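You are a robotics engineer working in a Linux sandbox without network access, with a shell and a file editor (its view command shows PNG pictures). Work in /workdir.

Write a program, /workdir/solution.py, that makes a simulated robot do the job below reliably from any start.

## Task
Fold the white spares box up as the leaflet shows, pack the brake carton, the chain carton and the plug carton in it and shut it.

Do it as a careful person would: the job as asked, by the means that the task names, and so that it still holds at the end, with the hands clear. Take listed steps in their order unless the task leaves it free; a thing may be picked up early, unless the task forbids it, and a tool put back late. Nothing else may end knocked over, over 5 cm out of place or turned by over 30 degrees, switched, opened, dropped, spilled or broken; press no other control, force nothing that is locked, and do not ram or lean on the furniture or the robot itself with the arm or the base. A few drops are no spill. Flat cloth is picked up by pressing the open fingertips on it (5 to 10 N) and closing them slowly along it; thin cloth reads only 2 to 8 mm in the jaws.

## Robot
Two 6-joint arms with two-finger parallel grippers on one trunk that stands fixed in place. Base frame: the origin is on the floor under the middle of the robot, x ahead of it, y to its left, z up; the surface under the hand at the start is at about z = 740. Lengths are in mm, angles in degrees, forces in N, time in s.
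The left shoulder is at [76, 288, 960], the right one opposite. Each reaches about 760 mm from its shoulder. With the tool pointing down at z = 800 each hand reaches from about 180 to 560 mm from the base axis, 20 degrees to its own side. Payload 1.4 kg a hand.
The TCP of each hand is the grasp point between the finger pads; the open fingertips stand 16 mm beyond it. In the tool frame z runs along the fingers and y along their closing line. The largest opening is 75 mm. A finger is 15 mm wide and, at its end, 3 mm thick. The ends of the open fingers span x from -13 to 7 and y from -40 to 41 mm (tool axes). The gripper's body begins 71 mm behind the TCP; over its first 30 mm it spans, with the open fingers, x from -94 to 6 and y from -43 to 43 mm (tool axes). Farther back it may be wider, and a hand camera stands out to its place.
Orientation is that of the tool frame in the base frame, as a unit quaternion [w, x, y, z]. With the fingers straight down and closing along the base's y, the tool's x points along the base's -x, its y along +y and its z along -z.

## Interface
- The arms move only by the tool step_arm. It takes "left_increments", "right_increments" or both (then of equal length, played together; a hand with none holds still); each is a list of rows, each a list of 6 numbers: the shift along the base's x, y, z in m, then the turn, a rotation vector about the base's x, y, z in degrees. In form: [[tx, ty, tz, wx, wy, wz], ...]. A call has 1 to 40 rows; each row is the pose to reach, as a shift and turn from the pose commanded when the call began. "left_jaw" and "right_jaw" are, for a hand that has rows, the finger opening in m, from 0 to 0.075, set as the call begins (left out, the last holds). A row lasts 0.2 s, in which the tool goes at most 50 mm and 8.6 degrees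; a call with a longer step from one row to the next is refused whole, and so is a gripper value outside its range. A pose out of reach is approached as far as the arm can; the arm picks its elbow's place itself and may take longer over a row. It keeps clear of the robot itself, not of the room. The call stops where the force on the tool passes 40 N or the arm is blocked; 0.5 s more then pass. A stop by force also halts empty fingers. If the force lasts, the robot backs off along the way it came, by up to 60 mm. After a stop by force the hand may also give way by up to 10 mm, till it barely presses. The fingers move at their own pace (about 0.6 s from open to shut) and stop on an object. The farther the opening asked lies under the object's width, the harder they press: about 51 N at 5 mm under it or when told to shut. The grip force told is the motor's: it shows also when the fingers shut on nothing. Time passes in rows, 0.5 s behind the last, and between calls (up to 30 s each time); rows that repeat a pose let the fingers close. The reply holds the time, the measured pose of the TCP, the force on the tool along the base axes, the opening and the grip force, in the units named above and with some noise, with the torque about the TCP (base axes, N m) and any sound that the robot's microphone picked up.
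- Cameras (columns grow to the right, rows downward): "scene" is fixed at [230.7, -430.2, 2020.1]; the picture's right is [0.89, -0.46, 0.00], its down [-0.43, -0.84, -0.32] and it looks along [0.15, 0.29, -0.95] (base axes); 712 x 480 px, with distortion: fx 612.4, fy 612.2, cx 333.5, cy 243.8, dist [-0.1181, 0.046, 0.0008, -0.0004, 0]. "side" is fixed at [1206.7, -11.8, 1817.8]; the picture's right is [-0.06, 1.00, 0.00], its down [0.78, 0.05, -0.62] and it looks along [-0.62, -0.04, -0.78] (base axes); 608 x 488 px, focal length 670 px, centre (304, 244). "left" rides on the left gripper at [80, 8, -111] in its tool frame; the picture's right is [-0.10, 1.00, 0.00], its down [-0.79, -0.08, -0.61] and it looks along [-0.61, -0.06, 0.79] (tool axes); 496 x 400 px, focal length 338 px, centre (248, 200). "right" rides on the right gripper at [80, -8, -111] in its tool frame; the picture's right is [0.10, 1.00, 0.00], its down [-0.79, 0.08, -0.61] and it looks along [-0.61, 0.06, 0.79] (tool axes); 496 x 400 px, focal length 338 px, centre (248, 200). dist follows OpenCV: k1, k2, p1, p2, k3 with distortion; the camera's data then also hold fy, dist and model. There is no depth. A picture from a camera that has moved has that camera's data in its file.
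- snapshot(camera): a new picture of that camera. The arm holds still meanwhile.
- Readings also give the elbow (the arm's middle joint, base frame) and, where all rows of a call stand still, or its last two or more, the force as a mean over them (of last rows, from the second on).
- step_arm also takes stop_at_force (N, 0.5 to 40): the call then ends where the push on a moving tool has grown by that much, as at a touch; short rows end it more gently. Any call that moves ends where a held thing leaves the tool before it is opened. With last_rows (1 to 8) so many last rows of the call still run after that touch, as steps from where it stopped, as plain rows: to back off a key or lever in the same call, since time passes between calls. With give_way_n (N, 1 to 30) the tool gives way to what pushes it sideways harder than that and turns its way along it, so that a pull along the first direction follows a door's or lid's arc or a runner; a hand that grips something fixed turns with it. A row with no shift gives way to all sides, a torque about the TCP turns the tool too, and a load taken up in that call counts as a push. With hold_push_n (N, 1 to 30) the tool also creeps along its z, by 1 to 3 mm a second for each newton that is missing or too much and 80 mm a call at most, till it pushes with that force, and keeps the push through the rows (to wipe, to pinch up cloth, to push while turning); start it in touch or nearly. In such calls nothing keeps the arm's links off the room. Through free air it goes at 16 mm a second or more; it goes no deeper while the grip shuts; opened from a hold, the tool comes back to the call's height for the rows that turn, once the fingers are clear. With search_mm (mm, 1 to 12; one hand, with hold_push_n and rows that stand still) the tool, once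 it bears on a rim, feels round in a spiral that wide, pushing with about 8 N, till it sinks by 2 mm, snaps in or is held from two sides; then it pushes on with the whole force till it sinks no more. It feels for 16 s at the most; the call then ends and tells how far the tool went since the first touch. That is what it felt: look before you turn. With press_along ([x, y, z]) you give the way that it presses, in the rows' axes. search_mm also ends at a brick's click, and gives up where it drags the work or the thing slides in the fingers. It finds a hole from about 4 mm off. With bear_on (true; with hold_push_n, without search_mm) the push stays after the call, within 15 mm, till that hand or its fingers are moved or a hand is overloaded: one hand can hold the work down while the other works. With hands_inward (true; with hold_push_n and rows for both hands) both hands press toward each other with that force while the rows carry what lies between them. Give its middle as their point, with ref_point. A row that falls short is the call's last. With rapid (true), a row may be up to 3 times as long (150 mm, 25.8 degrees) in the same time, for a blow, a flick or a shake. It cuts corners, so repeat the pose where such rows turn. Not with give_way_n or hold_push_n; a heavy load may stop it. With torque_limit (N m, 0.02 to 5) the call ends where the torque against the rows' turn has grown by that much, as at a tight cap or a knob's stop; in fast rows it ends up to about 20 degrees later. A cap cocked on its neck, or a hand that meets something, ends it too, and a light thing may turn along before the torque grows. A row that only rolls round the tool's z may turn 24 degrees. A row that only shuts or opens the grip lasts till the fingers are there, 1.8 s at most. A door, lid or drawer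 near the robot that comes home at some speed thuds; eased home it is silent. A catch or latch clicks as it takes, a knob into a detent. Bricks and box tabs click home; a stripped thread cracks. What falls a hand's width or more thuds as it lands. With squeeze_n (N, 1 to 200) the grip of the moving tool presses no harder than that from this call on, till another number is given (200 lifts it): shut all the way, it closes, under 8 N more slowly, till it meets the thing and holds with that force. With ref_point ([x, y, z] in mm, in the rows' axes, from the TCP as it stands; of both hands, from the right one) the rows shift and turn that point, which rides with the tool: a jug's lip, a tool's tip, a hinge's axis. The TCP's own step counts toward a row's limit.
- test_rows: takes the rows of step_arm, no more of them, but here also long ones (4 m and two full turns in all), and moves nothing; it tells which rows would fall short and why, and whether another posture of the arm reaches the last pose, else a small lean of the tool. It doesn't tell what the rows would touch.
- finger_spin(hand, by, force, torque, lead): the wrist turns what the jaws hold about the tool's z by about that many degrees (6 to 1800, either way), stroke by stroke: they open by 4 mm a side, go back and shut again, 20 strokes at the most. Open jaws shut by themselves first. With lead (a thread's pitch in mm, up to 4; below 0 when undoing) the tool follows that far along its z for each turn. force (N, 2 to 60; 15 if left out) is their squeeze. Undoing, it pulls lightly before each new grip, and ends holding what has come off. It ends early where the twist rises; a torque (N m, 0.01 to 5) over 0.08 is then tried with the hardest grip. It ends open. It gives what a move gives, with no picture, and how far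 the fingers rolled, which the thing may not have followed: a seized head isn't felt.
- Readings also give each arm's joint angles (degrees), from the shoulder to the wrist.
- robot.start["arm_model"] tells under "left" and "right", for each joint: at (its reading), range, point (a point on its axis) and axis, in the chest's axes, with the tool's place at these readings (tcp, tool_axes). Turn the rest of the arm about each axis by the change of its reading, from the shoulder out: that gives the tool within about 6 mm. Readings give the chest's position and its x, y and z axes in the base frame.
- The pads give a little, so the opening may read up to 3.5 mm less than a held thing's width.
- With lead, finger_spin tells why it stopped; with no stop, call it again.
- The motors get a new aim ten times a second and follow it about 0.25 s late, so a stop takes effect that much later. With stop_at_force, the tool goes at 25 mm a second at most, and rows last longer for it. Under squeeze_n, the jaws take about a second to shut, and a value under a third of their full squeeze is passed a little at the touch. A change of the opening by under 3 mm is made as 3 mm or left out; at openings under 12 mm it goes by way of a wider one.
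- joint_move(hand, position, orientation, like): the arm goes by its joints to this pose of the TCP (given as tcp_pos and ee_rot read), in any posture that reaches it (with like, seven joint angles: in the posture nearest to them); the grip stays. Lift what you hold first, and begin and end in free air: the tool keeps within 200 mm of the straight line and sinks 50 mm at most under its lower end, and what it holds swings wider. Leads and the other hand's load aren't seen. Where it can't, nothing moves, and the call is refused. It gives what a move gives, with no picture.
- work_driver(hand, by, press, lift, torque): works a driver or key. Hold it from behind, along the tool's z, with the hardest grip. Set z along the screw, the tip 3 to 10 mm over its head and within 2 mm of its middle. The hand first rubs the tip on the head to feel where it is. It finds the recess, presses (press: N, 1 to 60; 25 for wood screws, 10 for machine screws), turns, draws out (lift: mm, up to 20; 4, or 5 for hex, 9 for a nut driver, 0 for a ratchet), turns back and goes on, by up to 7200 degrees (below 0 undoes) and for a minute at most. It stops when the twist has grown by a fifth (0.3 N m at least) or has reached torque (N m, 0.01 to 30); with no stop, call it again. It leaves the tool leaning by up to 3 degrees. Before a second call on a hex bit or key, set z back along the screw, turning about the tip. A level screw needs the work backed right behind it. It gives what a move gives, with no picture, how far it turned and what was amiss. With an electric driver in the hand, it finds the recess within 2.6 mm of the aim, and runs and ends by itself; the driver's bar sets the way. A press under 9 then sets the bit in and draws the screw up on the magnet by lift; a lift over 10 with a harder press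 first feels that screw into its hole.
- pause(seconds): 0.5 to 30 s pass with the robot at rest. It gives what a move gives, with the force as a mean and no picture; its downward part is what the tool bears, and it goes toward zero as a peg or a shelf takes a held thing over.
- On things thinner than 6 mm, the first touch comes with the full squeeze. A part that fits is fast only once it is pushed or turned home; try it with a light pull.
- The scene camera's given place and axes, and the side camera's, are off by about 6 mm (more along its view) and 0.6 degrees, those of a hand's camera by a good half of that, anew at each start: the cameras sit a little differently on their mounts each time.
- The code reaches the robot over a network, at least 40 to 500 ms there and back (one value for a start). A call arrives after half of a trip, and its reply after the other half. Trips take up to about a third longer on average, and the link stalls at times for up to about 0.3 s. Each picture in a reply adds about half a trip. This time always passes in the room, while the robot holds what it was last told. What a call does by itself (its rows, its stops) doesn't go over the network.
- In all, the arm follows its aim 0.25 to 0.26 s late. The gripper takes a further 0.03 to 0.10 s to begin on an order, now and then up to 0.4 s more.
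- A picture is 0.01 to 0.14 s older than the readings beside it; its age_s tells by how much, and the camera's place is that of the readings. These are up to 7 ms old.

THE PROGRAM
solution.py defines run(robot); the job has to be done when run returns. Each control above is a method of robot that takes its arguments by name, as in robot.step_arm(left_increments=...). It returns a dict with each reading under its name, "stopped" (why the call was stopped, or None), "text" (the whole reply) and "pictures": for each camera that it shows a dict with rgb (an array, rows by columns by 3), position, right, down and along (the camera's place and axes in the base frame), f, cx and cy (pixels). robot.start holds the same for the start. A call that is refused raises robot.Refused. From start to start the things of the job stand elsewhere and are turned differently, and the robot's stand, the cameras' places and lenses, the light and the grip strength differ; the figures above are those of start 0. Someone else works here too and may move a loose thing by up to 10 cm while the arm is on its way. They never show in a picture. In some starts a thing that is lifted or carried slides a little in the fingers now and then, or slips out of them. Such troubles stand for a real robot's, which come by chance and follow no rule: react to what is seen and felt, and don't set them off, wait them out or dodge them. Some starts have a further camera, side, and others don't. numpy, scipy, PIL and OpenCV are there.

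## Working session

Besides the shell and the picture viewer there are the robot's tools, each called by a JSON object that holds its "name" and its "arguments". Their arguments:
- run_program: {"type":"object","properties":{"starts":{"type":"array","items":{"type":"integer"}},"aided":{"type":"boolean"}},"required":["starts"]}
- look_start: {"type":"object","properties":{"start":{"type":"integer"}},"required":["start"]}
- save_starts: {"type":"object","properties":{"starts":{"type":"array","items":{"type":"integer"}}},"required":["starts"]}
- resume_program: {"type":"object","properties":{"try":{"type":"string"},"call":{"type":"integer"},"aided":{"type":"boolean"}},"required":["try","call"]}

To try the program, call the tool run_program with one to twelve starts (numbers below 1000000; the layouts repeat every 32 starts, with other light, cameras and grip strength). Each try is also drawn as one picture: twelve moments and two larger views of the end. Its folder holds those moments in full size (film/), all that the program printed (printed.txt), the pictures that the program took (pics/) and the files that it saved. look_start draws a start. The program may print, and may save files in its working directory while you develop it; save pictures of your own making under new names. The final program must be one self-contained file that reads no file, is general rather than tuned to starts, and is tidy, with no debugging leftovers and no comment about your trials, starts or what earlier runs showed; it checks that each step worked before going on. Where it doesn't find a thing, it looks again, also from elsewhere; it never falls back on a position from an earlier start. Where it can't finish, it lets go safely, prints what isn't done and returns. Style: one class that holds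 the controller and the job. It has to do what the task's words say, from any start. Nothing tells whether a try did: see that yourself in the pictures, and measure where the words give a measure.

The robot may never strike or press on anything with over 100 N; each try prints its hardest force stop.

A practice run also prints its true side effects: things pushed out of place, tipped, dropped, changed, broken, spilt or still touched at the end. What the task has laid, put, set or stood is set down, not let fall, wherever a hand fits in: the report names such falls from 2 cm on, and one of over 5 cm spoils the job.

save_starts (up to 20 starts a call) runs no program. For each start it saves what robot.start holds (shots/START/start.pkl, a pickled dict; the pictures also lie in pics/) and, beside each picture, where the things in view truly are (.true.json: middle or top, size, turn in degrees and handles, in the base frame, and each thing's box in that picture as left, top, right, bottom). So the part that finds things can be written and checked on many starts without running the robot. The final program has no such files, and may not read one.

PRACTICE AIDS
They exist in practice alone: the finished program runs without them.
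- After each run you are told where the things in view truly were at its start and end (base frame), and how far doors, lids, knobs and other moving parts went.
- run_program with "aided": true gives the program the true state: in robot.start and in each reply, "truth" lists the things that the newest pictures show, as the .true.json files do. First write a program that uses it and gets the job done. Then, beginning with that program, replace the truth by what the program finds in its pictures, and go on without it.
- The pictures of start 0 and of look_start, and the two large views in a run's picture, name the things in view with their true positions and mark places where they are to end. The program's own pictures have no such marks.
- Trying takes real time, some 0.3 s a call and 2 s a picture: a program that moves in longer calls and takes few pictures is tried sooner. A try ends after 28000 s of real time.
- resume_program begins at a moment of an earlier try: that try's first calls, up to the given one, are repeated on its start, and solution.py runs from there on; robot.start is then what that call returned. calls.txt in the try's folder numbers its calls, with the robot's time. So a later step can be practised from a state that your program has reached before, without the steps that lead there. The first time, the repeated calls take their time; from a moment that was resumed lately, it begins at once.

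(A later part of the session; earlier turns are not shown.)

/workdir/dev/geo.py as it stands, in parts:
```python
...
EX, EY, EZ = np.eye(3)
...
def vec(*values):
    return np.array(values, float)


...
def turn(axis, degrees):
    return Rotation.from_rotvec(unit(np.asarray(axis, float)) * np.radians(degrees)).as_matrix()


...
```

```bash
cd /workdir && cat dev/geo.py && cat dev/base.py && cat mk.sh pr.sh
```

```text
import cv2
import numpy as np
from scipy.spatial import cKDTree
from scipy.spatial.transform import Rotation

TABLE = 740.0
CARD = 3.0
EX, EY, EZ = np.eye(3)


# ---------------------------------------------------------------- geometry

def vec(*values):
    return np.array(values, float)


def unit(v):
    return v / np.linalg.norm(v, axis=-1, keepdims=True)


def turn(axis, degrees):
    return Rotation.from_rotvec(unit(np.asarray(axis, float)) * np.radians(degrees)).as_matrix()


def rotvec(matrix):
    return Rotation.from_matrix(matrix).as_rotvec(degrees=True)


def matrix(degrees):
    return Rotation.from_rotvec(np.array(degrees, float), degrees=True).as_matrix()


def polar(degrees):
    return vec(np.cos(np.radians(degrees)), np.sin(np.radians(degrees)), 0)


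def bearing(v):
    return np.degrees(np.arctan2(v[1], v[0]))


def wrap(degrees):
    return (degrees + 180) % 360 - 180


def tool(heading=0.0, pitch=0.0, roll=0.0):
    """Tool axes. The hand's front faces the heading; the fingers point down, by pitch to the front, by roll to its left."""
    return turn(EZ, heading) @ turn(EY, -pitch) @ turn(EX, roll) @ np.diag([-1.0, 1.0, -1.0])


# ---------------------------------------------------------------- the blank
# Box frame: origin under the middle of the floor, x to the right, y to the lid, z up.

def mirrored(points):
    return [(-x, y) for x, y in points]


def symmetric(points):
    return points + mirrored(points)[::-1]


def blank_panels():
    """name: (parent, a point of the crease, direction from the crease into the panel, convex outline)."""
    panels = {
        'floor': (None, (0, 0), (0, 1), symmetric([(96.5, -76.5), (96.5, 76.5)])),
        'front': ('floor', (0, -76.5), (0, -1), symmetric([(96.5, -124.5), (96.5, -76.5)])),
        'top': ('front', (0, -124.5), (0, -1), symmetric([(93.5, -130.8), (93.5, -124.5)])),
        'inner': ('top', (0, -130.8), (0, -1), symmetric([(91, -178), (93.5, -130.8)])),
        'back': ('floor', (0, 76.5), (0, 1), symmetric([(96.5, 76.5), (96.5, 124.8)])),
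        'lid': ('back', (0, 124.8), (0, 1), symmetric([(92.7, 124.8), (92.7, 268)])),
        'flap': ('lid', (0, 268), (0, 1), symmetric([(86, 268), (76, 308)])),
    }
    for side, sign in (('left', -1), ('right', 1)):
        flip = mirrored if sign < 0 else list
        panels[side + ' side'] = ('floor', (sign * 96.5, 0), (sign, 0),
                                  flip([(96.5, -73.5), (144.5, -73.5), (144.5, 73.5), (96.5, 73.5)]))
        panels[side + ' front ear'] = (side + ' side', (0, -73.5), (0, -1),
                                       flip([(100, -73.5), (100, -133.5), (133, -133.5), (143, -113), (143, -73.5)]))
        panels[side + ' back ear'] = (side + ' side', (0, 73.5), (0, 1),
                                      flip([(100, 73.5), (143, 73.5), (143, 109), (133, 128.5), (100, 128.5)]))
        panels[side + ' wing'] = ('lid', (sign * 92.7, 0), (sign, 0),
                                  flip([(92.7, 130.5), (100, 132.5), (109, 139), (116, 147), (125, 161), (132.5, 176),
                                        (132.5, 245), (92.7, 261)]))
    return panels


PANELS = blank_panels()
CREASES = [name for name in PANELS if name != 'floor']


def anticlockwise(points):
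    points = np.array(points, float)
    return points if cv2.contourArea(points.astype(np.float32), True) > 0 else points[::-1]


OUTLINES = {name: anticlockwise(panel[3]) for name, panel in PANELS.items()}


def within(outline, xy, margin=0.0):
    """Which of the flat points lie within a convex anticlockwise outline."""
    along = unit(np.roll(outline, -1, 0) - outline)
    outward = np.stack([along[:, 1], -along[:, 0]], 1)
    return (xy @ outward.T - (outline * outward).sum(1) < margin).all(-1)


def rim_samples(step=5.0):
    """Points on the rims of all panels: panel, flat place, outward direction, whether the rim is a cut."""
    rims = [(name, outline, 1) for name, outline in OUTLINES.items()]
    for sign in (-1, 1):
        slot = [(sign * 35, -72.7), (sign * 71.5, -72.7), (sign * 71.5, -68.3), (sign * 35, -68.3)]
        rims.append(('floor', anticlockwise(slot), -1))
    rows = []
    for name, outline, facing in rims:
        for a, b in zip(outline, np.roll(outline, -1, 0)):
            count = max(1, round(np.linalg.norm(b - a) / step))
            along = unit(b - a)
            outward = facing * vec(along[1], -along[0])
            for share in (np.arange(count) + 0.5) / count:
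                point = a + share * (b - a)
                cut = facing < 0 or not any(within(o, point + outward) for o in OUTLINES.values())
                gap = cut and facing > 0 and any(within(o, point + 5 * outward) for o in OUTLINES.values())
                if name == 'inner' and outward[1] < -0.9 and 36 < abs(point[0]) < 70:
                    point = point + CARD * outward
                rows.append((list(PANELS).index(name), *point, *outward, cut, gap))
    rows = np.array(rows, float)
    flat = np.zeros((len(rows), 1))
    return rows[:, 0].astype(int), np.hstack([rows[:, 1:3], flat]), np.hstack([rows[:, 3:5], flat]), rows[:, 5] > 0, rows[:, 6] > 0


RIM_PANEL, RIM_POINT, RIM_OUT, RIM_CUT, RIM_GAP = rim_samples()


def panel_frames(angles):
    """For each panel the rotation and shift that take its flat mid-plane into the box frame."""
    frames = {}
    for name, (parent, point, inward, _) in PANELS.items():
        if parent is None:
            frames[name] = np.eye(3), vec(0, 0, CARD / 2)
            continue
        rot, shift = frames[parent]
        fold, point = turn(np.cross(vec(*inward, 0), EZ), angles[name]), vec(*point, 0)
        frames[name] = rot @ fold, shift + rot @ (point - fold @ point)
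    return frames


def card_depth(frames, eye, rays):
    """Per panel, at how many ray lengths from the eye each ray meets it (infinite where it does not)."""
    depths = []
    for name, (rot, shift) in frames.items():
        origin, along = (eye - shift) @ rot, rays @ rot
        origin[2] -= np.sign(origin[2]) * CARD / 2
        reach = -origin[2] / np.where(np.abs(along[:, 2]) < 1e-9, 1e-9, along[:, 2])
        hit = within(OUTLINES[name], origin[:2] + reach[:, None] * along[:, :2], 0.3) & (reach > 0)
        depths.append(np.where(hit, reach, np.inf))
    return np.array(depths)


# ---------------------------------------------------------------- pictures

class View:
    """A picture with its camera."""

    def __init__(self, picture):
        self.rgb = np.asarray(picture['rgb'], np.float32)
        self.eye = vec(*picture['position'])
        axes = np.array([picture['right'], picture['down'], picture['along']], float).T
        self.axes = Rotation.from_matrix(axes).as_matrix()
        self.focal = vec(picture['f'], picture.get('fy', picture['f']))
        self.centre = vec(picture['cx'], picture['cy'])
        self.dist = vec(*(picture.get('dist') or np.zeros(5)))
        self.blind = np.zeros(self.rgb.shape[:2], np.uint8)

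    def project(self, points):
        local = (points - self.eye) @ self.axes
        depth = np.maximum(local[..., 2], 1.0)
        x, y = local[..., 0] / depth, local[..., 1] / depth
        k1, k2, p1, p2, k3 = self.dist
        r2 = np.minimum(x * x + y * y, 1.5)
        gain = 1 + r2 * (k1 + r2 * (k2 + r2 * k3))
        x, y = x * gain + 2 * p1 * x * y + p2 * (r2 + 2 * x * x), y * gain + p1 * (r2 + 2 * y * y) + 2 * p2 * x * y
        return np.stack([x, y], -1) * self.focal + self.centre

    def sees(self, pixels, border=4):
        height, width = self.blind.shape
        u, v = np.round(pixels).astype(int).T
        inside = (u >= border) & (u < width - border) & (v >= border) & (v < height - border)
        return inside & (self.blind[np.clip(v, 0, height - 1), np.clip(u, 0, width - 1)] == 0)

    def hide(self, points, margin):
        """Leave out the part of the picture that a convex body covers."""
        hull = cv2.convexHull(np.round(np.clip(self.project(points), -3000, 3000)).astype(np.int32))
        cv2.fillPoly(self.blind, [hull], 1)
        cv2.polylines(self.blind, [hull], True, 1, 2 * margin)

    def balanced(self):
        """The picture scaled so that the white card is about 1 in each colour."""
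        smooth = cv2.GaussianBlur(self.rgb, (0, 0), 1.5).reshape(-1, 3)
        blue = smooth[:, 2]
        bright = smooth[blue >= 0.9 * np.percentile(blue, 98)]
        return self.rgb / np.median(bright, 0)

    def card_edges(self):
        """Places where white card borders on brown (the table or a cut edge), and the directions out of the card."""
        colour = cv2.GaussianBlur(self.balanced(), (0, 0), 0.8)
        level = np.sqrt(colour[..., 2])
        gx, gy = (cv2.Sobel(level, cv2.CV_32F, *order, scale=1 / 8) for order in ((1, 0), (0, 1)))
        strength = np.hypot(gx, gy)
        v, u = np.nonzero((strength > 0.018) & (self.blind == 0))
        place = np.stack([u, v], 1).astype(np.float32)
        out = -np.stack([gx[v, u], gy[v, u]], 1) / strength[v, u, None]

        def at(image, offset):
            spots = place + offset * out
            height, width = level.shape
            x, y = np.clip(spots[:, 0], 0, width - 1.001), np.clip(spots[:, 1], 0, height - 1.001)
            i, j = y.astype(int), x.astype(int)
            a, b = y - i, x - j
            return (image[i, j] * (1 - b) + image[i, j + 1] * b) * (1 - a) + (image[i + 1, j] * (1 - b) + image[i + 1, j + 1] * b) * a

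        before, here, after = at(strength, -1), strength[v, u], at(strength, 1)
        brown = (colour[..., 0] - colour[..., 2]) / (colour[..., 0] + colour[..., 2] + 0.04)
        inner = at(brown, -3.5)
        outer = np.maximum(at(brown, 1.5), at(brown, 3))
        keep = (here >= before) & (here > after) & (inner < 0.16) & (outer > inner + 0.06) & (at(colour[..., 2], -3) > 0.3)
        shift = 0.5 * (before - after) / np.minimum(before - 2 * here + after, -1e-6)
        return (place + np.clip(shift, -0.5, 0.5)[:, None] * out)[keep].astype(float), out[keep].astype(float)


class Match:
    """The fit of the blank's rims to the edges in a view."""

    def __init__(self, view, rot, origin, angles, pivot, spread, loose):
        """spread: doubt of the pose (three turns about the pivot, three shifts); loose: doubt of single creases."""
        self.view, self.start, self.pivot = view, (rot, origin, dict(angles)), pivot
        self.loose = list(loose)
        self.spread = vec(*spread, *loose.values())
        self.edges, self.normals = view.card_edges()
        self.change = np.zeros(len(self.spread))
        self.found = self.share = 0
        self.doubt = self.spread.copy()

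    def state(self, change=None):
        change = self.change if change is None else change
        rot, origin, angles = self.start
        tilt = matrix(change[:3])
        angles = {**angles, **{name: angles[name] + c for name, c in zip(self.loose, change[6:])}}
        return tilt @ rot, self.pivot + tilt @ (origin - self.pivot) + change[3:6], angles

    def rims(self, change, chosen=slice(None), face=None):
        """Rim points on the faces that the camera sees, in the box frame, with their outward and face directions."""
        rot, origin, angles = self.state(change)
        frames = panel_frames(angles)
        rots, shifts = (np.array(part)[RIM_PANEL[chosen]] for part in zip(*frames.values()))
        points = np.einsum('nij,nj->ni', rots, RIM_POINT[chosen]) + shifts
        eye = (self.view.eye - origin) @ rot
        if face is None:
            face = np.sign(((eye - points) * rots[:, :, 2]).sum(1))
        normal = face[:, None] * rots[:, :, 2]
        return points + CARD / 2 * normal, np.einsum('nij,nj->ni', rots, RIM_OUT[chosen]), normal, face, frames, eye

    def pixels(self, change, points):
        rot, origin, _ = self.state(change)
        return self.view.project(origin + points @ rot.T)

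    def visible(self, change):
        """The rim points that should show as edges, their pixels and their outward directions in the picture."""
        points, out, normal, face, frames, eye = self.rims(change)
        pixels = self.pixels(change, points)
        rays = points - eye
        keep = self.view.sees(pixels) & (-(unit(rays) * normal).sum(1) > 0.08) & ~(RIM_GAP & ((rays * out).sum(1) < 0))
        chosen = np.flatnonzero(keep)
        nearest = card_depth(frames, eye, rays[chosen]).min(0)
        beyond = card_depth(frames, eye, (rays + 2 * out - CARD * normal)[chosen]).min(0)
        clear = nearest > 1 - 2.5 / np.linalg.norm(rays[chosen], axis=1)
        chosen = chosen[clear & (RIM_CUT[chosen] | np.isinf(beyond))]
        points, out, pixels = points[chosen], out[chosen], pixels[chosen]
        along = self.pixels(change, points + np.cross(normal[chosen], out)) - pixels
        across = unit(np.stack([along[:, 1], -along[:, 0]], 1) + 1e-9)
        across *= np.sign((across * (self.pixels(change, points + out) - pixels)).sum(1))[:, None]
        return chosen, face[chosen], pixels, across

    def refine(self, change, scales):
        """Gauss-Newton steps on the nearest edges, with a tolerance in pixels that shrinks."""
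        found, share, doubt = 0, 0.0, self.spread
        for scale in scales:
            chosen, face, pixels, across = self.visible(change)
            if len(chosen) < 8:
                return change, 0, 0.0, self.spread
            weight = 2.0 * max(scale, 2.0)
            tree = cKDTree(np.hstack([self.edges, weight * self.normals]))
            distance, index = tree.query(np.hstack([pixels, weight * across]))
            miss = ((self.edges[index] - pixels) * across).sum(1)
            trust = np.clip(1 - (distance / (2.5 * scale)) ** 2, 0, None) ** 2
            slopes = np.stack([((self.pixels(c, self.rims(c, chosen, face)[0]) - pixels) * across).sum(1) / 0.01
                               for c in change + 0.01 * np.eye(len(change))], 1)
            noise = 2.0 * scale
            normal = slopes.T @ (slopes * trust[:, None]) / noise ** 2 + np.diag(self.spread ** -2)
            change = change + np.linalg.solve(normal, slopes.T @ (trust * miss) / noise ** 2 - change / self.spread ** 2)
            found, share, doubt = (distance < 2.5).sum(), (distance < 2.5).mean(), np.sqrt(np.diag(np.linalg.inv(normal)))
        return change, found, share, doubt

    def solve(self, guesses=((),), scales=(14, 10, 7, 5, 3.5, 2.5, 1.8, 1.3, 1.3)):
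        if len(self.edges) < 20:
            return self
        for guess in guesses:
            start = np.zeros(len(self.spread))
            start[:len(guess)] = guess
            change, found, share, doubt = self.refine(start, scales)
            if found > self.found:
                self.change, self.found, self.share, self.doubt = change, found, share, doubt
            if self.share > 0.75:
                break
        return self


def finger_body(width, sign):
    """Corners of one finger in tool axes."""
    half = width / 2
    corners = [(6, half, 16), (-6, half, 16), (6, half + 3, 16), (-6, half + 3, 16), (6, half + 12, -15),
               (6, half, -70), (6, half + 30, -62), (-88, half, -62), (-88, half + 30, -62)]
    return np.array(corners) * vec(1, sign, 1)


PALM = np.array([(x, y, z) for x in (9, -94) for y in (-80, 80) for z in (-66, -85)], float)


def fingertip_pixel(view, expected):
    """The end of the dark finger that reaches up into the picture near the expected pixel, or None."""
    u, v = np.round(expected).astype(int)
    window = cv2.GaussianBlur(view.rgb[v - 35:v + 45, u - 45:u + 45].max(2), (0, 0), 0.7)
    finger, ground = np.percentile(window[-12:], 10), np.percentile(window[:20], 30)
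    if ground < 1.6 * finger:
        return None
    _, labels = cv2.connectedComponents((window < finger + 0.35 * (ground - finger)).astype(np.uint8))
    counts = np.bincount(labels[-1], minlength=2)
    counts[0] = 0
    rows, columns = np.nonzero(labels == counts.argmax())
    end = rows <= rows.min() + 2
    if not counts.any() or rows.min() < 5 or np.ptp(columns[end]) > 12 or (rows <= rows.min() + 12).sum() > 260:
        return None
    return vec(u - 45 + columns[end].mean(), v - 35 + rows.min() - 0.5)


def mount_offset(view, position, rot, width):
    """How far the hand's camera sits from its given place (tool axes), judged by the open fingertips; None if unseen."""
    tips = position + np.array([(6, sign * (width / 2 + 1.9), 16) for sign in (-1, 1)]) @ rot.T
    seen = [fingertip_pixel(view, pixel) for pixel in view.project(tips)]
    if any(pixel is None for pixel in seen):
        return None
    offset = np.zeros(3)
    for _ in range(4):
        now = view.project(tips - rot @ offset)
        slopes = np.stack([(view.project(tips - rot @ (offset + step)) - now).ravel() for step in np.eye(3)], 1)
        offset += np.linalg.lstsq(slopes, (seen - now).ravel(), rcond=None)[0]
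    return offset if np.abs(seen - now).max() < 2 and np.linalg.norm(offset) < 20 else None
import numpy as np, cv2, json
from scipy.spatial.transform import Rotation as Rot
np.set_printoptions(precision=1,suppress=True,linewidth=200)
def rv(axis,deg):
    a=np.asarray(axis,float); a=a/np.linalg.norm(a)
    return Rot.from_rotvec(a*np.radians(deg)).as_matrix()
def V(*a): return np.array(a,float)
EX,EY,EZ=np.eye(3)
D=np.diag([-1.,1,-1])
def quat(R):
    q=Rot.from_matrix(R).as_quat(); return [q[3],q[0],q[1],q[2]]
def mat(q): return Rot.from_quat([q[1],q[2],q[3],q[0]]).as_matrix()
def tool(yaw=0,pitch=0,roll=0):
    "yaw: heading of the hand's front (-x tool); pitch>0: fingers point to the front; roll>0 fingers point to its left"
    return rv(EZ,yaw)@rv(EY,-pitch)@rv(EX,roll)@D
SH={'left front ear':'lfe','right front ear':'rfe','left back ear':'lbe','right back ear':'rbe','left side':'ls','right side':'rs','front wall':'fw','wall top':'wt','inner wall':'iw','back wall':'bw','lid':'lid','left lid wing':'lw','right lid wing':'rw','lid flap':'flap'}
class Dev:
    def __init__(s,robot):
        s.robot=robot; s.fy=0; s.r=robot.start; s.T={}; s.ang={}; s.note(s.r)
        s.cmd={h:s.pose(h) for h in ('left','right')}
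    def note(s,r):
        if 'left_tcp_pos' in r: s.r=r
        s.fresh={}
        for t in r.get('truth',[]) or []:
            s.T[t['name']]=t
            n=t['name'].replace('white spares box ','')
            if n in SH: s.ang[SH[n]]=t['now']; s.fresh[SH[n]]=t['now']
        if 'white spares box' in s.T:
            b=s.T['white spares box']; s.c=V(*b['centre']); s.c[2]=740; s.yaw=b['yaw']; s.B=rv(EZ,s.yaw)
        return r
    def W(s,*p): return s.c+s.B@V(*p)
    def Bx(s,p): return s.B.T@(p-s.c)
    def pose(s,h): return V(*s.r[h+'_tcp_pos']),mat(s.r[h+'_ee_rot'])
    def tip(s,h):
        p,R=s.pose(h); return p+16*R[:,2]-3*R[:,0]
    def log(s,tag,hands=('left','right')):
        r=s.r; b=s.T.get('white spares box',{})
        o=f"[{r.get('clock'):.0f}] {tag}: "
        for h in hands: o+=f"{h[0]} tip{s.Bx(s.tip(h)+s.fy*s.pose(h)[1][:,1]*(h=='left'))} F{s.B.T@V(*r[h+'_contact_force'])} e{s.B.T@Rot.from_matrix(s.pose(h)[1]@s.cmd[h][1].T).as_rotvec(degrees=True)} w{r[h+'_width']:.0f} "
        bb=f"box{b.get('centre')},{b.get('yaw')},t{b.get('tilt')} "; o+=(bb if bb!=getattr(s,'bb','') else ''); s.bb=bb
        o+=' '.join(f'{k}={v:.1f}' for k,v in s.fresh.items() if abs(v)>0.25)
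        for l in r['text'].split('\n'):
            if not l.startswith(('clock','left_','right_','chest','left joints','right joints','truth','stops so far')): o+=' | '+l.replace('the force on the tool changed by as much as was asked','touch').replace('out of reach, approached as far as the arm can','SHORT')[:110]
        print(o)
    def snap(s,*cams):
        for c in cams: r=s.note(s.robot.snapshot(camera=c))
        return r['pictures'][cams[-1]]
    def jm(s,h,p,R):
        s.note(s.robot.joint_move(hand=h,position=[float(x) for x in p],orientation=[float(x) for x in quat(R)])); s.cmd[h]=(V(*p),R)
    def go(s,left=None,right=None,v=30,w=7,jl=None,jr=None,hold=0,**kw):
        P={h:([x] if isinstance(x,tuple) else list(x)) for h,x in (('left',left),('right',right)) if x is not None}
        n=max(len(x) for x in P.values())
        for h in P: P[h]=[s.cmd[h]]+P[h]+[P[h][-1] if P[h] else s.cmd[h]]*(n-len(P[h]))
        rows={h:[] for h in P}
        for i in range(n):
            k=1
            for h in P:
                (a,A),(b,Bm)=P[h][i],P[h][i+1]
                k=max(k,np.linalg.norm(b-a)/v,np.degrees(Rot.from_matrix(Bm@A.T).magnitude())/w)
            k=int(np.ceil(k-1e-6))
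            for h in P:
                (a,A),(b,Bm)=P[h][i],P[h][i+1]; d=Rot.from_matrix(Bm@A.T).as_rotvec()
                rows[h]+=[(a+(b-a)*j/k,Rot.from_rotvec(d*j/k).as_matrix()@A) for j in range(1,k+1)]
        for h in P: rows[h]+=[rows[h][-1] if rows[h] else s.cmd[h]]*hold
        N=len(rows[h])
        for i in range(0,N,40):
            a=dict(kw)
            for h in P:
                p0,R0=s.cmd[h]
                a[h+'_increments']=[[float(x) for x in np.r_[(p-p0)/1000,np.degrees(Rot.from_matrix(R@R0.T).as_rotvec())]] for p,R in rows[h][i:i+40]]
            if jl is not None: a['left_jaw']=jl/1000
            if jr is not None: a['right_jaw']=jr/1000
            r=s.note(s.robot.step_arm(**a))
            for h in P: s.cmd[h]=rows[h][i:i+40][-1]
            if r['stopped']:
                for h in P: s.cmd[h]=s.pose(h)
                return r
        return r
    def at(s,p,R,fy=0):
        "pose with the fingertip (offset fy along tool y) at box point p; R in box axes"
        R=s.B@R; return s.W(*p)-16*R[:,2]+3*R[:,0]-fy*R[:,1],R
#!/bin/bash
cd /workdir/dev; cat "$@" > ../solution.py
#!/bin/bash
d=$(ls -d /workdir/runs/${1:-}* | tail -1); echo $d; cat $d/printed.txt
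```

View /workdir/start0/pics/000_side.png

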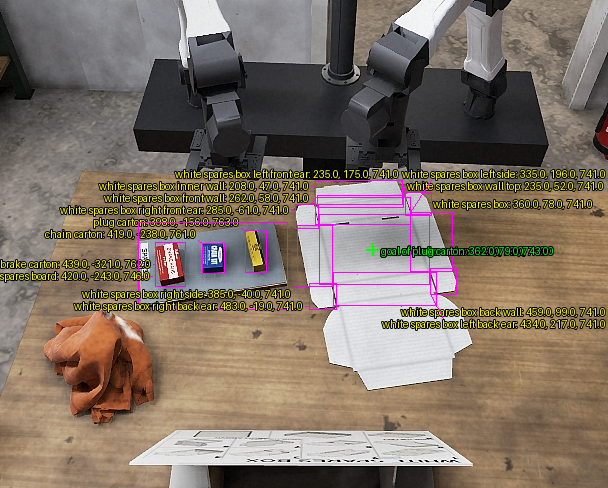

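```bash
cd /workdir && cat dev/e4.py; echo ------; cat dev/e3.py; echo -----; cat kin.py; cat mont.py; ls runs; cat shots/0/pics/000_side.true.json | head -c 3000
```

```text
def run(robot):
    s=Dev(robot); s.snap('side'); L=['left']
    Rr=tool(135,25); Rl=tool(90,0,-12); fy=37.5; s.fy=fy
    P=lambda x,z: s.at((x,10,z),Rl,fy)
    def arc(a):
        t=np.radians(a)
        return P(-96.5-32*np.cos(t)-1.5*np.sin(t)+8,32*np.sin(t)-1.5*np.cos(t))
    s.go(left=[P(-125,30)],hold=1); print(s.ang['ls'])
    for a,dw in ((135,5),(135,10),(135,20),(135,30)):
        s.go(left=[arc(b) for b in np.linspace(90,a,5)],v=8,hold=1); m=s.ang['ls']; F=s.B.T@V(*s.r['left_contact_force'])
        if dw: s.note(robot.pause(seconds=dw)); m=(m,s.ang['ls']); F=(F,s.B.T@V(*s.r['left_contact_force']))
        s.go(left=[arc(110),P(-125,30)],v=10,hold=1); print(a,dw,m,F,'->',s.ang['ls'],s.ang['lfe'])
    s.note(robot.pause(seconds=20)); s.log('wait',L)
    s.snap('left','side')
------
def run(robot):
    s=Dev(robot); s.snap('side'); L=['left']
    kw=dict(hold_push_n=22,bear_on=True,press_along=[0,0,-1])
    def tq(): 
        R=s.pose('left')[1]; t=R.T@V(*s.r['left_ft_torque']); print('     tq',(t*100).round(0),'grip',s.r['left_gripper_force'],'w',s.r['left_width']); return t[0]
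    P=lambda z,roll,w,x=-87: s.at((x,0,z),tool(90,0,roll),-w/2)
    for cyc in range(3):
        a=s.ang['ls']; w=70; s.fy=-w/2
        s.go(left=[P(50,0,w),P(10,0,w)],jl=w,squeeze_n=200); 
        s.go(left=[P(2,0,w)],v=4)
        w=9.5+48*np.cos(np.radians(a))+1
        s.go(left=[s.cmd['left']],hold=2,jl=w); 
        s.go(left=[s.cmd['left']],hold=4,**kw); s.fy=-w/2; s.log('press',L); t=tq()
        s.go(left=[s.cmd['left']],hold=3,jl=10,squeeze_n=14,**kw); s.log('squeeze',L); tq()
        w=s.r['left_width']; s.fy=-w/2
        p,R=s.cmd['left']; c=p+16*R[:,2]-w/2*R[:,1]
        for r2 in (15,30,40):
            Q=rv(s.B[:,1],r2)
            s.go(left=[(c+Q@(p-c),Q@R)],w=3,**kw); s.log(f'roll {r2}',L); tq()
        Q=rv(s.B[:,1],10)
        s.go(left=[(c+Q@(p-c)+V(0,0,8),Q@R)],w=5); s.log('unroll',L)
        s.go(left=[(c+Q@(p-c)+V(0,0,12),Q@R)],hold=3,jl=75,squeeze_n=200); s.log('open',L)
        s.go(left=[P(70,0,75,-85)],w=7); s.log('back',L)
    s.snap('left','side')
-----
import numpy as np, pickle
from scipy.spatial.transform import Rotation as Rot
def rv(axis,deg):
    a=np.asarray(axis,float); a=a/np.linalg.norm(a); t=np.radians(deg)
    K=np.array([[0,-a[2],a[1]],[a[2],0,-a[0]],[-a[1],a[0],0]])
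    return np.eye(3)+np.sin(t)*K+(1-np.cos(t))*K@K
IDX=[0,1,3,4,5,6]
class Arm:
    def __init__(s,start,hand):
        m=start['arm_model'][hand]; c=np.array(start['chest position']); A=np.array(start['chest axes']).T
        s.q0=np.array(m['at'])[IDX]; s.lim=np.array(m['range'])[IDX]
        s.P=(np.array(m['point'])[IDX])@A.T+c; s.A=np.array(m['axis'])[IDX]@A.T
        s.A/=np.linalg.norm(s.A,axis=1)[:,None]
        s.p0=A@np.array(m['tcp'])+c; s.R0=Rot.from_matrix(A@np.array(m['tool_axes']).T).as_matrix()
    def fk(s,q,full=False):
        R=np.eye(3);t=np.zeros(3);P=[];A=[]
        for i in range(6):
            P.append(R@s.P[i]+t);A.append(R@s.A[i])
            Ri=rv(s.A[i],q[i]-s.q0[i]); t=t+R@(s.P[i]-Ri@s.P[i]); R=R@Ri
        if full: return R@s.p0+t,R@s.R0,np.array(P),np.array(A)
        return R@s.p0+t,R@s.R0
    def ik(s,p,R,q=None,it=60):
        q=s.q0.copy() if q is None else np.array(q,float)
        for k in range(it):
            pp,RR,P,A=s.fk(q,True)
            e=np.r_[p-pp,200*Rot.from_matrix(R@RR.T).as_rotvec()]
            if np.linalg.norm(e)<0.05: break
            J=np.r_[np.cross(A,pp-P).T,200*A.T]
            dq=np.degrees(J.T@np.linalg.solve(J@J.T+25*np.eye(6),e))
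            dq*=min(1,20/np.abs(dq).max())
            q=np.clip(q+dq,s.lim[:,0],s.lim[:,1])
        return q,np.linalg.norm(e)
D=np.diag([-1.,1,-1])
if __name__=='__main__':
    st=pickle.load(open('shots/0/start.pkl','rb'))
    L=Arm(st,'left');Rr=Arm(st,'right')
    print(L.fk([24.8,30.7,59.2,67.3,100,22.8]),Rr.fk([-27.9,11.1,88.2,80.8,90.2,-27.7]))
    for pitch in [0,-15,-30,-45,-60,-75,-90,15,30,45]:
      for z in [760,810,860,950]:
        ok=[x for x in range(120,900,10) if L.ik(np.array([x,300,z]),rv([0,1,0],pitch)@D,[0,30,80,40,90,0])[1]<0.5]
        print(pitch,z,(min(ok)-60,max(ok)-60) if ok else None)
import sys,glob,cv2,numpy as np,os
# mont.py RUN(or 'last') pattern [scale] [cols] ; pattern e.g. 'left,right' or '012_left,side'
run=sys.argv[1]
if run=='last': run=sorted(glob.glob('/workdir/runs/*'))[-1]
else: run=glob.glob('/workdir/runs/'+run+'*')[0]
pats=sys.argv[2].split(',');sc=float(sys.argv[3]) if len(sys.argv)>3 else 1;cols=int(sys.argv[4]) if len(sys.argv)>4 else 3
fs=[f for f in sorted(glob.glob(run+'/pics/*.png')) if any(p in os.path.basename(f) for p in pats) and not os.path.basename(f).startswith('000')]
if len(sys.argv)>5: fs=eval('fs['+sys.argv[5]+']')
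ims=[]
for f in fs:
    im=cv2.imread(f);n=os.path.basename(f)[:-4]
    if 'left' in n or 'right' in n: im=cv2.rotate(im,cv2.ROTATE_180)
    elif 'side' in n:
        import json
        p=json.load(open(f[:-4]+'.json'));c=np.array(eval(os.environ.get('C','[380,80,780]')))-p['position'];u=p['cx']+p['f']*(c@p['right'])/(c@p['along']);v=p['cy']+p['f']*(c@p['down'])/(c@p['along'])
        z=float(os.environ.get('Z',2));im=cv2.warpAffine(im,np.array([[z,0,248-z*u],[0,z,200-z*v]]),(496,400),flags=cv2.INTER_CUBIC)
    else: im=cv2.resize(im,(496,400),interpolation=cv2.INTER_AREA)
    im=cv2.resize(im,None,fx=sc,fy=sc,interpolation=cv2.INTER_AREA if sc<1 else cv2.INTER_CUBIC);cv2.putText(im,n,(3,16),0,0.55,(0,255,255),2);ims.append(im)
cols=min(cols,len(ims))
while len(ims)%cols: ims.append(np.zeros_like(ims[0]))
cv2.imwrite('/tmp/a.png',np.vstack([np.hstack(ims[i:i+cols]) for i in range(0,len(ims),cols)]));print(run,len(fs))
003_start0
004_start19
005_start0
006_start0
007_start0
008_start0
009_start0
010_start0
011_start0
012_start0
013_start0
014_start0
015_start0
016_start0
017_start0
018_start0
019_start0
020_start0
021_start0
022_start0
023_start0
023_start13
023_start14
023_start26
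{"time_s": 0.0, "things": [{"name": "white spares box", "centre": [360.0, 78.0, 741.0], "size": [193.0, 153.0, 3.0], "yaw": -78.0, "tilt": 0, "foot_top_z": [740.0, 743.0], "box": [319, 214, 429, 284]}, {"name": "brake carton", "centre": [439.0, -321.0, 762.0], "size": [85.0, 45.0, 20.0], "yaw": 18.0, "tilt": 0, "foot_top_z": [752.0, 772.0], "box": [155, 242, 185, 286]}, {"name": "white spares box inside", "top": [362.0, 79.0, 743.0], "size": [166.0, 116.0], "yaw": -78.0}, {"name": "chain carton", "centre": [419.0, -238.0, 761.0], "size": [60.0, 40.0, 18.0], "yaw": 8.0, "tilt": 0, "foot_top_z": [752.0, 770.0], "box": [202, 243, 224, 273]}, {"name": "plug carton", "centre": [398.0, -156.0, 763.0], "size": [88.0, 24.0, 22.0], "yaw": 17.0, "tilt": 0, "foot_top_z": [752.0, 774.0], "box": [245, 230, 266, 272]}, {"name": "white spares box front wall", "centre": [262.0, 58.0, 741.0], "moves": "turns", "axis": [-0.2, 0.98, 0.0], "pivot": [285.0, 63.0, 741.0], "now": -0.0, "shut_open": [90.0, 0.0], "box": [315, 197, 410, 224]}, {"name": "spares board", "centre": [420.0, -243.0, 746.0], "size": [160.0, 280.0, 12.0], "yaw": 14.0, "tilt": 0, "foot_top_z": [740.0, 752.0], "box": [138, 222, 287, 309]}, {"name": "white spares box wall top", "centre": [235.0, 52.0, 741.0], "moves": "turns", "axis": [-0.2, 0.98, 0.0], "pivot": [238.0, 53.0, 741.0], "now": -0.0, "shut_open": [90.0, 0.0], "box": [317, 195, 403, 207]}, {"name": "white spares box inner wall", "centre": [208.0, 47.0, 741.0], "handles": [[193.0, 43.0, 741.0]], "moves": "turns", "axis": [-0.2, 0.98, 0.0], "pivot": [232.0, 51.0, 741.0], "now": 0.0, "shut_open": [90.0, 0.0], "box": [315, 180, 402, 204]}, {"name": "white spares box left side", "centre": [335.0, 196.0, 741.0], "moves": "turns", "axis": [0.98, 0.2, 0.0], "pivot": [340.0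, 173.0, 741.0], "now": 0.0, "shut_open": [90.0, 0.0], "box": [410, 212, 452, 271]}, {"name": "white spares box right side", "centre": [385.0, -40.0, 741.0], "moves": "turns", "axis": [-0.98, -0.2, 0.0], "pivot": [380.0, -16.0, 741.0], "now": 0.0, "shut_open": [90.0, 0.0], "box": [297, 225, 332, 286]}, {"name": "white spares box left front ear", "centre": [235.0, 175.0, 741.0], "handles": [[215.0, 161.0, 741.0]], "moves": "turns", "axis": [-0.2, 0.98, 0.0], "pivot": [264.0, 182.0, 741.0], "now": -0.0, "shut_open": [90.0, 0.0], "box": [405, 192, 431, 215]}, {"name": "white spares box right front ear", "centre": [285.0, -61.0, 741.0], "handles": [[261.0, -61.0, 741.0]], "moves": "turns", "axis": [-0.2, 0.98, 0.0], "pivot": [313.0, -55.0, 741.0], "now": -0.0, "shut_open": [90.0, 0.0], "box": [295, 204, 318, 228]}, {"name": "white spares box back wall", "centre": [459.0, 99.0, 741.0], "moves": "turns", "axis": [0.2, -0.98, 0.0], "pivot": [435.0, 94.0, 741.0], "now": -0.0, "shut_open": [90.0, 0.0], "box": [333, 272, 436, 305]}, {"name": "white spares box left back ear", "centre": [434.0, 217.0, 741.0], "handles": [[456.0, 212.0, 741.0]], "moves": "turns", "axis": [0.2, -0.98, 0.0], 
```

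```bash
cd /workdir && cat t4.py; echo ------; cat t3.py; echo -----; cat t1.py; echo ----; cat dev/e5.py; python3 -c "
import pickle;st=pickle.load(open('shots/0/start.pkl','rb'));print(st.keys());print(st['arm_model']['left'])"
```

```text
import pickle,numpy as np
from kin import *
from scipy.optimize import least_squares
np.set_printoptions(precision=1,suppress=True,linewidth=200)
res=pickle.load(open('/tmp/res.pkl','rb'))
for S,L in res.items():
  for h in ('left',):
    arm=Arm(L[0][5],h)
    for name,pr in (('joints',[3]*6+[.01]*5+[.01]*9),('j+sag',[3]*6+[.3,.3,1,1,1]+[.01]*9),('w+arm shift',[.5,.5,.5,4,4,4]+[.3,.3,1,1,1]+[20]*3+[.01]*6),('w+world',[.5,.5,.5,4,4,4]+[.3,.3,1,1,1]+[.01]*3+[20]*3+[.01]*3),('w+tool',[.5,.5,.5,4,4,4]+[.3,.3,1,1,1]+[.01]*6+[20]*3),('all',[3]*6+[.3,.3,1,1,1]+[10]*9)):
      pr=np.r_[pr,.4,.4,.4,.3]
      def f(x,raw=False):
        o=[]
        for hh,r,e,d,sh,st in L:
          if hh!=h: continue
          q=np.array(r[h+'_joint angles'])[IDX]; p,R,P,Ax=arm.fk(q,True)
          M=[(0.6,(P[1]+P[2])/2,1),(0.8,(P[2]+P[3])/2,2),(0.45,P[3],2),(0.4,P[4],3),(0.4,P[5],4),(0.7,P[5]+0.5*(p-P[5]),5)]
          tau=np.array([sum(np.cross(c-P[i],[0,0,-9.81*m])@Ax[i] for m,c,k in M if k>=i)/1000 for i in range(6)])
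          p2,R2=arm.fk(q+x[:6]+np.r_[0,x[6:11]]*tau)
          p2=p2+rv([0,0,1],-q[0])@x[11:14]+x[14:17]+R@x[17:20]+x[20:23]
          Rt=Rot.from_rotvec(e[:3],degrees=True).as_matrix()
          rr=np.r_[Rot.from_matrix(R2@R.T).as_rotvec(degrees=True)+[0,0,x[23]]-e[:3],p2-p-Rt@e[3:]]
          o.append(rr if raw else rr/np.hypot(d,[.1,.1,.1,.4,.4,.4]))
        return np.array(o) if raw else np.r_[np.ravel(o),x/pr]
      s=least_squares(f,np.zeros(24),x_scale=pr); x=s.x
      print(S,name,'dq',x[:6],'c',x[6:11],'sh',x[11:20][pr[11:20]>1],'cost',round(2*s.cost,1))
------
from t1 import *
import collections
res={}; RES=collections.defaultdict(list)
for S in (0,13,26,14):
    out,st=pickle.load(open(f'runs/023_start{S}/data.pkl','rb')); res[S]=[]; off={}
    for h in ('left','right'):
        a=[mount_offset(View(o['pic']),vec(*o['r'][h+'_tcp_pos']),mat(o['r'][h+'_ee_rot']),o['r'][h+'_width']) for o in out[1:-1] if o['h']==h]
        off[h]=np.median([x for x in a if x is not None],0)
    for o in out[1:]:
        h=o['h']; v=View(o['pic']); p=vec(*o['r'][h+'_tcp_pos']); R=mat(o['r'][h+'_ee_rot']); v.eye=v.eye+R@off[h]
        for b in (finger_body(o['r'][h+'_width'],1),finger_body(o['r'][h+'_width'],-1),PALM): v.hide(p+b@R.T,5)
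        m=Match(v,turn(EZ,o['yaw']),o['c'],dict.fromkeys(CREASES,0.),p,[4,4,4,10,10,10],{}).solve()
        if S in (0,13): print(S,h[0],o['tag'],m.found,round(m.share,2),'err',-m.change,'sd',m.doubt)
        res[S].append((h,o['r'],-m.change,m.doubt,m.share,st))
        ch,face,pix,ac=m.visible(m.change); pts,outw,_,_,fr,eye=m.rims(m.change,ch,face)
        d,i=cKDTree(np.hstack([m.edges,4*m.normals])).query(np.hstack([pix,4*ac])); miss=((m.edges[i]-pix)*ac).sum(1)
        sc=((m.pixels(m.change,pts+outw)-pix)*ac).sum(1)
        for k in range(len(ch)):
            if sc[k]>0.6: RES[(list(PANELS)[RIM_PANEL[ch[k]]].replace('left ','').replace('right ',''),round(RIM_OUT[ch[k]][0]*np.sign(RIM_POINT[ch[k]][0]),1)+0,round(RIM_OUT[ch[k]][1],1)+0,bool(((pts[k]-eye)@outw[k])<0))].append(miss[k]/sc[k] if d[k]<6 else np.nan)
pickle.dump(res,open('/tmp/res.pkl','wb'))
for k in sorted(RES):
    a=np.array(RES[k])
    if len(a)>12: print(k[0],float(k[1]),float(k[2]),'F' if k[3] else '-',len(a),round(np.isfinite(a).mean(),1),round(np.nanmedian(a),1),end=' | ')
-----
import sys,pickle,time; sys.path.insert(0,'dev')
from geo import *
np.set_printoptions(precision=1,suppress=True,linewidth=200)
def mat(q): return Rotation.from_quat([q[1],q[2],q[3],q[0]]).as_matrix()
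def draw(m):
    im=m.view.rgb[...,::-1].astype(np.uint8).copy(); im[m.view.blind>0]//=2; im[m.view.blind>0]+=np.uint8([40,0,0])
    for u,v in m.edges: im[int(round(v))%im.shape[0],int(round(u))%im.shape[1]]=(0,200,0)
    for u,v in m.visible(m.change)[2]: cv2.circle(im,(int(round(u)),int(round(v))),1,(0,0,255),-1)
    return im
if __name__=='__main__':
  res={}
  for S in sys.argv[1:]:
    out,st=pickle.load(open(f'runs/023_start{S}/data.pkl','rb')); ims=[]; res[S]=[]
    for o in out[1:]:
        h=o['h']; v=View(o['pic']); p=vec(*o['r'][h+'_tcp_pos']); R=mat(o['r'][h+'_ee_rot'])
        for b in (finger_body(o['r'][h+'_width'],1),finger_body(o['r'][h+'_width'],-1),PALM): v.hide(p+b@R.T,8)
        t=time.time(); m=Match(v,turn(EZ,o['yaw']),o['c'],dict.fromkeys(CREASES,0.),p,[4,4,4,10,10,10],{}).solve()
        print(S,h[0],o['tag'],m.found,round(m.share,2),'err',-m.change,'tool',-R.T@m.change[:3],-R.T@m.change[3:],'sd',m.doubt,round(time.time()-t,1))
        ims.append(cv2.resize(cv2.rotate(draw(m),cv2.ROTATE_180),None,fx=.7,fy=.7,interpolation=cv2.INTER_AREA)); res[S].append((m.change,m.doubt,m.share))
    cv2.imwrite('/tmp/a.png',np.vstack([np.hstack(ims[i:i+4]) for i in range(0,16,4)]))
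  pickle.dump(res,open('/tmp/res.pkl','wb'))
----
import pickle
def run(robot):
    s=Dev(robot); out=[]
    def shot(h,tag):
        pic=s.snap(h); out.append(dict(h=h,tag=tag,pic=pic,r={k:v for k,v in s.r.items() if k!='pictures'},c=s.c.copy(),yaw=s.yaw))
    s.go(left=(V(280,480,1000),tool(40)),right=(V(280,-450,1000),tool(-30)))
    s.snap('scene'); out.append(dict(h='scene',pic=s.snap('scene'),c=s.c.copy(),yaw=s.yaw))
    for h,J,poses in (('left',V(60,300,0),[((0,0,110),0,0,0),((0,0,40),0,0,0),((0,0,50),0,0,40),((0,0,50),0,0,-40),((0,0,50),0,35,0),((0,0,50),0,-15,0),((0,0,50),70,0,0),((0,0,50),-70,0,0),((-60,80,50),0,0,0),((90,60,50),0,15,0),((0,0,40),0,0,0)]),
                      ('right',V(60,-300,0),[((0,-30,110),0,30,0),((0,-30,40),0,30,0),((0,-30,60),0,45,0),((-40,-110,50),0,10,0)])):
        for d,y,p,r in poses:
            t=s.c+V(*d); az=np.degrees(np.arctan2(*(t-J)[1::-1])); R=tool(az+y,p,r)
            s.go(**{h:(t-16*R[:,2],R)},v=35,w=8,hold=1); shot(h,(d,y,p,r))
        if h=='left': s.go(left=[(s.c+V(0,0,150),tool(0)),(V(280,480,1000),tool(40))],v=40,w=8)
    s.go(right=[s.cmd['right']],jr=0,hold=3); shot('right','shut')
    pickle.dump((out,{k:v for k,v in robot.start.items() if k!='pictures'}),open('data.pkl','wb'))
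dict_keys(['stopped', 'text', 'clock', 'left_tcp_pos', 'left_ee_rot', 'left_contact_force', 'left_ft_torque', 'left_width', 'left_gripper_force', 'left_joint angles', 'left_elbow', 'right_tcp_pos', 'right_ee_rot', 'right_contact_force', 'right_ft_torque', 'right_width', 'right_gripper_force', 'right_joint angles', 'right_elbow', 'chest position', 'chest axes', 'pictures', 'arm_model'])
{'at': [35.47, 23.71, 0.0, 81.96, 74.58, 89.81, 35.22], 'range': [[-148.0, 173.0], [-88.0, 118.0], [0.0, 0.0], [2.0, 175.0], [-88.0, 88.0], [2.0, 178.0], [-118.0, 118.0]], 'point': [[60.0, 300.0, -40.9], [76.3, 288.4, 0.0], [76.3, 288.4, 0.0], [162.7, 226.8, 241.7], [368.0, 80.5, 233.3], [399.9, 57.8, 159.1], [367.6, 80.7, 124.0]], 'axis': [[0.0, 0.0, -1.0], [0.5803, 0.8144, 0.0], [0.0, 0.0, 0.0], [0.5803, 0.8144, 0.0], [0.5803, 0.8144, 0.0], [0.8144, -0.5803, -0.0044], [0.0055, 0.0002, 1.0]], 'slides': [False, False, False, False, False, False, False], 'tcp': [322.9, 80.8, -6.7], 'tool_axes': [[-1.0, 0.0045, 0.0055], [0.0045, 1.0, -0.0002], [-0.0055, -0.0002, -1.0]]}
```

```bash
cd /workdir
python3 - <<'E'
import json,glob,numpy as np,cv2,sys
sys.path.insert(0,'dev')
from geo import *
im=np.full((1150,800,3),255,np.uint8)
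def px(p): return np.stack([p[...,0],650-p[...,1]],-1).astype(np.int32)
names=set()
for s in range(32):
    T={}
    for f in glob.glob(f'shots/{s}/pics/*.true.json'):
        for t in json.load(open(f))['things']: T[t['name']]=t
    names|=set(T)
    b=T['white spares box'];c=vec(*b['centre']);R=turn(EZ,b['yaw'])
    bd=T['spares board'];k=vec(*bd['centre'])+np.array([(80,140,0),(80,-140,0),(-80,-140,0),(-80,140,0)])@turn(EZ,bd['yaw']).T
    cv2.polylines(im,[px(k)],True,(0,0,255),1)
    lid=c+R@vec(0,308,0);fr=c+R@vec(0,-181,0)
    cv2.line(im,tuple(map(int,px(fr))),tuple(map(int,px(lid))),(200,150,0),1);cv2.circle(im,tuple(map(int,px(c))),3,(0,0,0),-1);cv2.circle(im,tuple(map(int,px(c+R@vec(-120,0,0)))),3,(0,160,0),-1)
    print(s,c[:2].astype(int),int(b['yaw']),'bd',k[np.argsort(-k[:,1])[:2],:2].astype(int).tolist(),end=' | ')
for y in range(-400,700,100): cv2.line(im,(0,650-y),(800,650-y),(220,220,220),1);cv2.putText(im,str(y),(2,650-y),0,.5,(0,0,0))
for x in range(100,800,100): cv2.line(im,(x,0),(x,1150),(220,220,220),1);cv2.putText(im,str(x),(x,12),0,.5,(0,0,0))
cv2.imwrite('/tmp/a.png',cv2.resize(im[:850],None,fx=.75,fy=.75,interpolation=cv2.INTER_AREA));print([n for n in names if 'white' not in n])
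E
```

```text
0 [360  78] -78 bd [[463, -87], [308, -126]] | 1 [372   7] -69 bd [[518, -153], [256, -253]] | 2 [465 160] 10 bd [[396, -111], [554, -136]] | 3 [378 221] -81 bd [[281, 13], [430, -43]] | 4 [410 186] -98 bd [[427, 29], [155, -38]] | 5 [323  16] -61 bd [[533, -137], [260, -200]] | Traceback (most recent call last):
  File "<stdin>", line 13, in <module>
KeyError: 'spares board'
```

View /tmp/a.png

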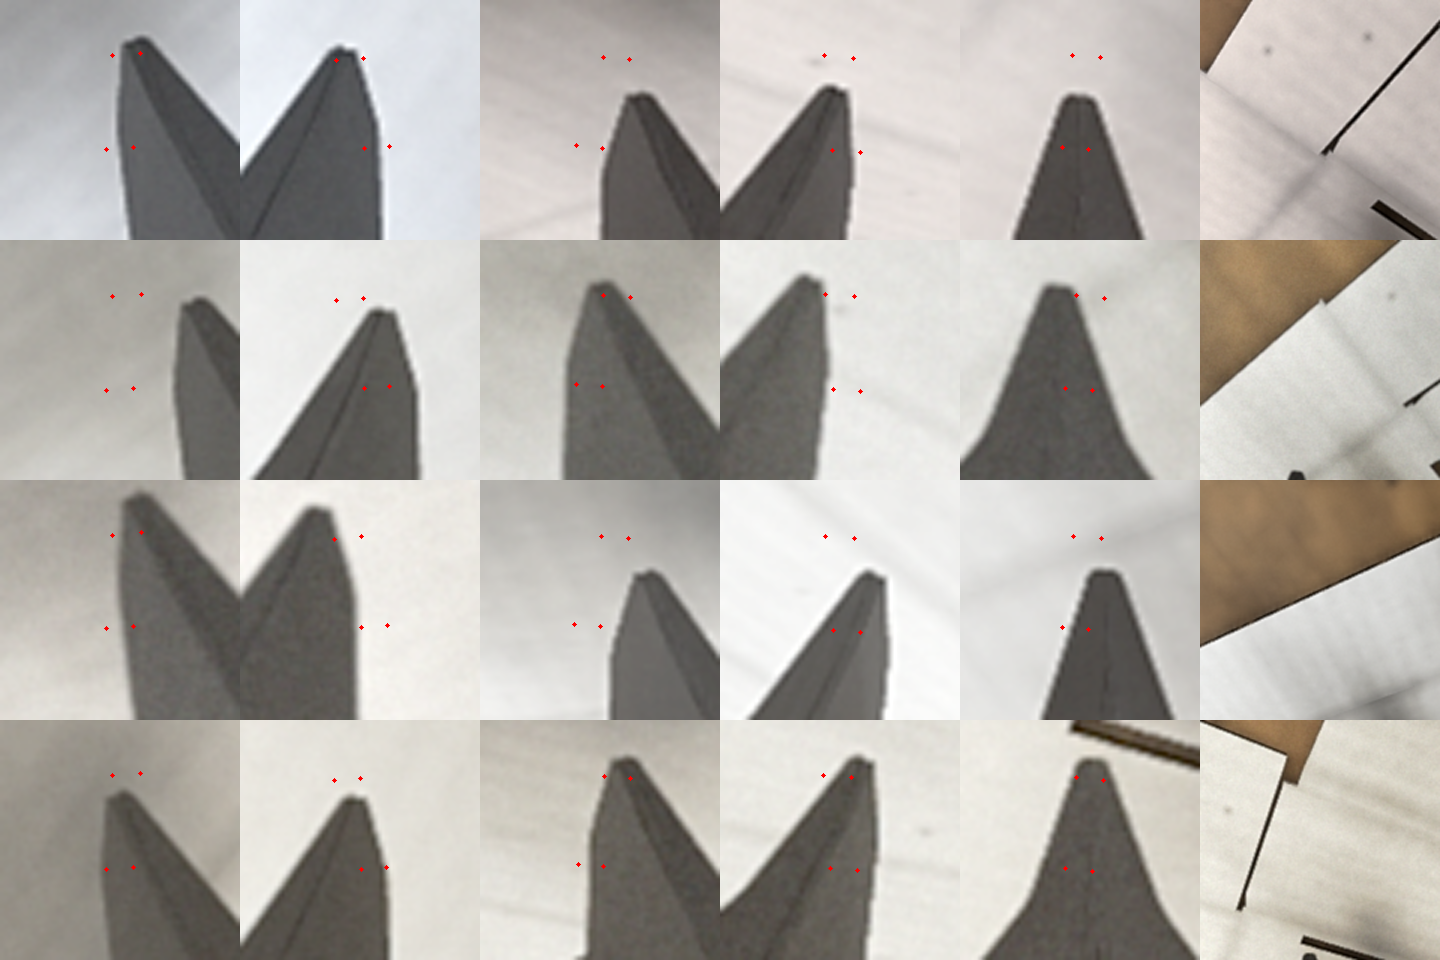

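```bash
cd /workdir && cat > lay.py <<'E'
import json,glob,numpy as np,cv2,sys
def truth(s):
    T={}
    for f in glob.glob(f'/workdir/shots/{s}/pics/*.true.json'):
        for t in json.load(open(f))['things']: T[t['name']]=t
    return T
E
python3 - <<'E'
from lay import *
sys.path.insert(0,'dev')
from geo import *
im=np.full((1150,800,3),255,np.uint8)
def px(p): return np.stack([p[...,0],650-p[...,1]],-1).astype(np.int32)
names=set()
for s in range(32):
    T=truth(s); names|=set(T)
    if 'white spares box' not in T: print(s,'nobox'); continue
    b=T['white spares box'];c=vec(*b['centre']);R=turn(EZ,b['yaw'])
    lid=c+R@vec(0,308,0);fr=c+R@vec(0,-181,0)
    cv2.line(im,tuple(map(int,px(fr))),tuple(map(int,px(lid))),(200,150,0),1);cv2.circle(im,tuple(map(int,px(c))),3,(0,0,0),-1);cv2.circle(im,tuple(map(int,px(c+R@vec(-120,0,0)))),4,(0,160,0),-1)
    print(s,int(c[0]),int(c[1]),int(b['yaw']),end=' | ')
    if 'spares board' in T:
        bd=T['spares board'];k=vec(*bd['centre'])+np.array([(80,140,0),(80,-140,0),(-80,-140,0),(-80,140,0)])@turn(EZ,bd['yaw']).T
        cv2.polylines(im,[px(k)],True,(0,0,255),1)
for y in range(-400,700,100): cv2.line(im,(0,650-y),(800,650-y),(220,220,220),1);cv2.putText(im,str(y),(2,650-y),0,.5,(0,0,0))
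for x in range(100,800,100): cv2.line(im,(x,0),(x,1150),(220,220,220),1);cv2.putText(im,str(x),(x,12),0,.5,(0,0,0))
cv2.imwrite('/tmp/a.png',cv2.resize(im[:900],None,fx=.75,fy=.75,interpolation=cv2.INTER_AREA));print([n for n in names if 'white' not in n])
E
```

```text
0 360 78 -78 | 1 372 7 -69 | 2 465 160 10 | 3 378 221 -81 | 4 410 186 -98 | 5 323 16 -61 | 6 421 162 -1 | 7 420 172 -46 | 8 479 205 26 | 9 482 96 -1 | 10 342 161 -107 | 11 428 51 -55 | 12 373 265 -105 | 13 397 111 -88 | 14 390 134 -60 | 15 362 111 -99 | 16 354 87 -120 | 17 414 117 -10 | 18 336 110 -48 | 19 306 228 -55 | 20 401 125 -100 | 21 335 311 -23 | 22 390 103 24 | 23 452 261 -88 | 24 459 226 -64 | 25 514 62 101 | 26 358 90 -100 | 27 423 264 -56 | 28 472 82 -25 | 29 433 164 -113 | 30 502 197 -36 | 31 410 197 19 | ['chain carton', 'plug carton', 'spares board', 'brake carton']
```

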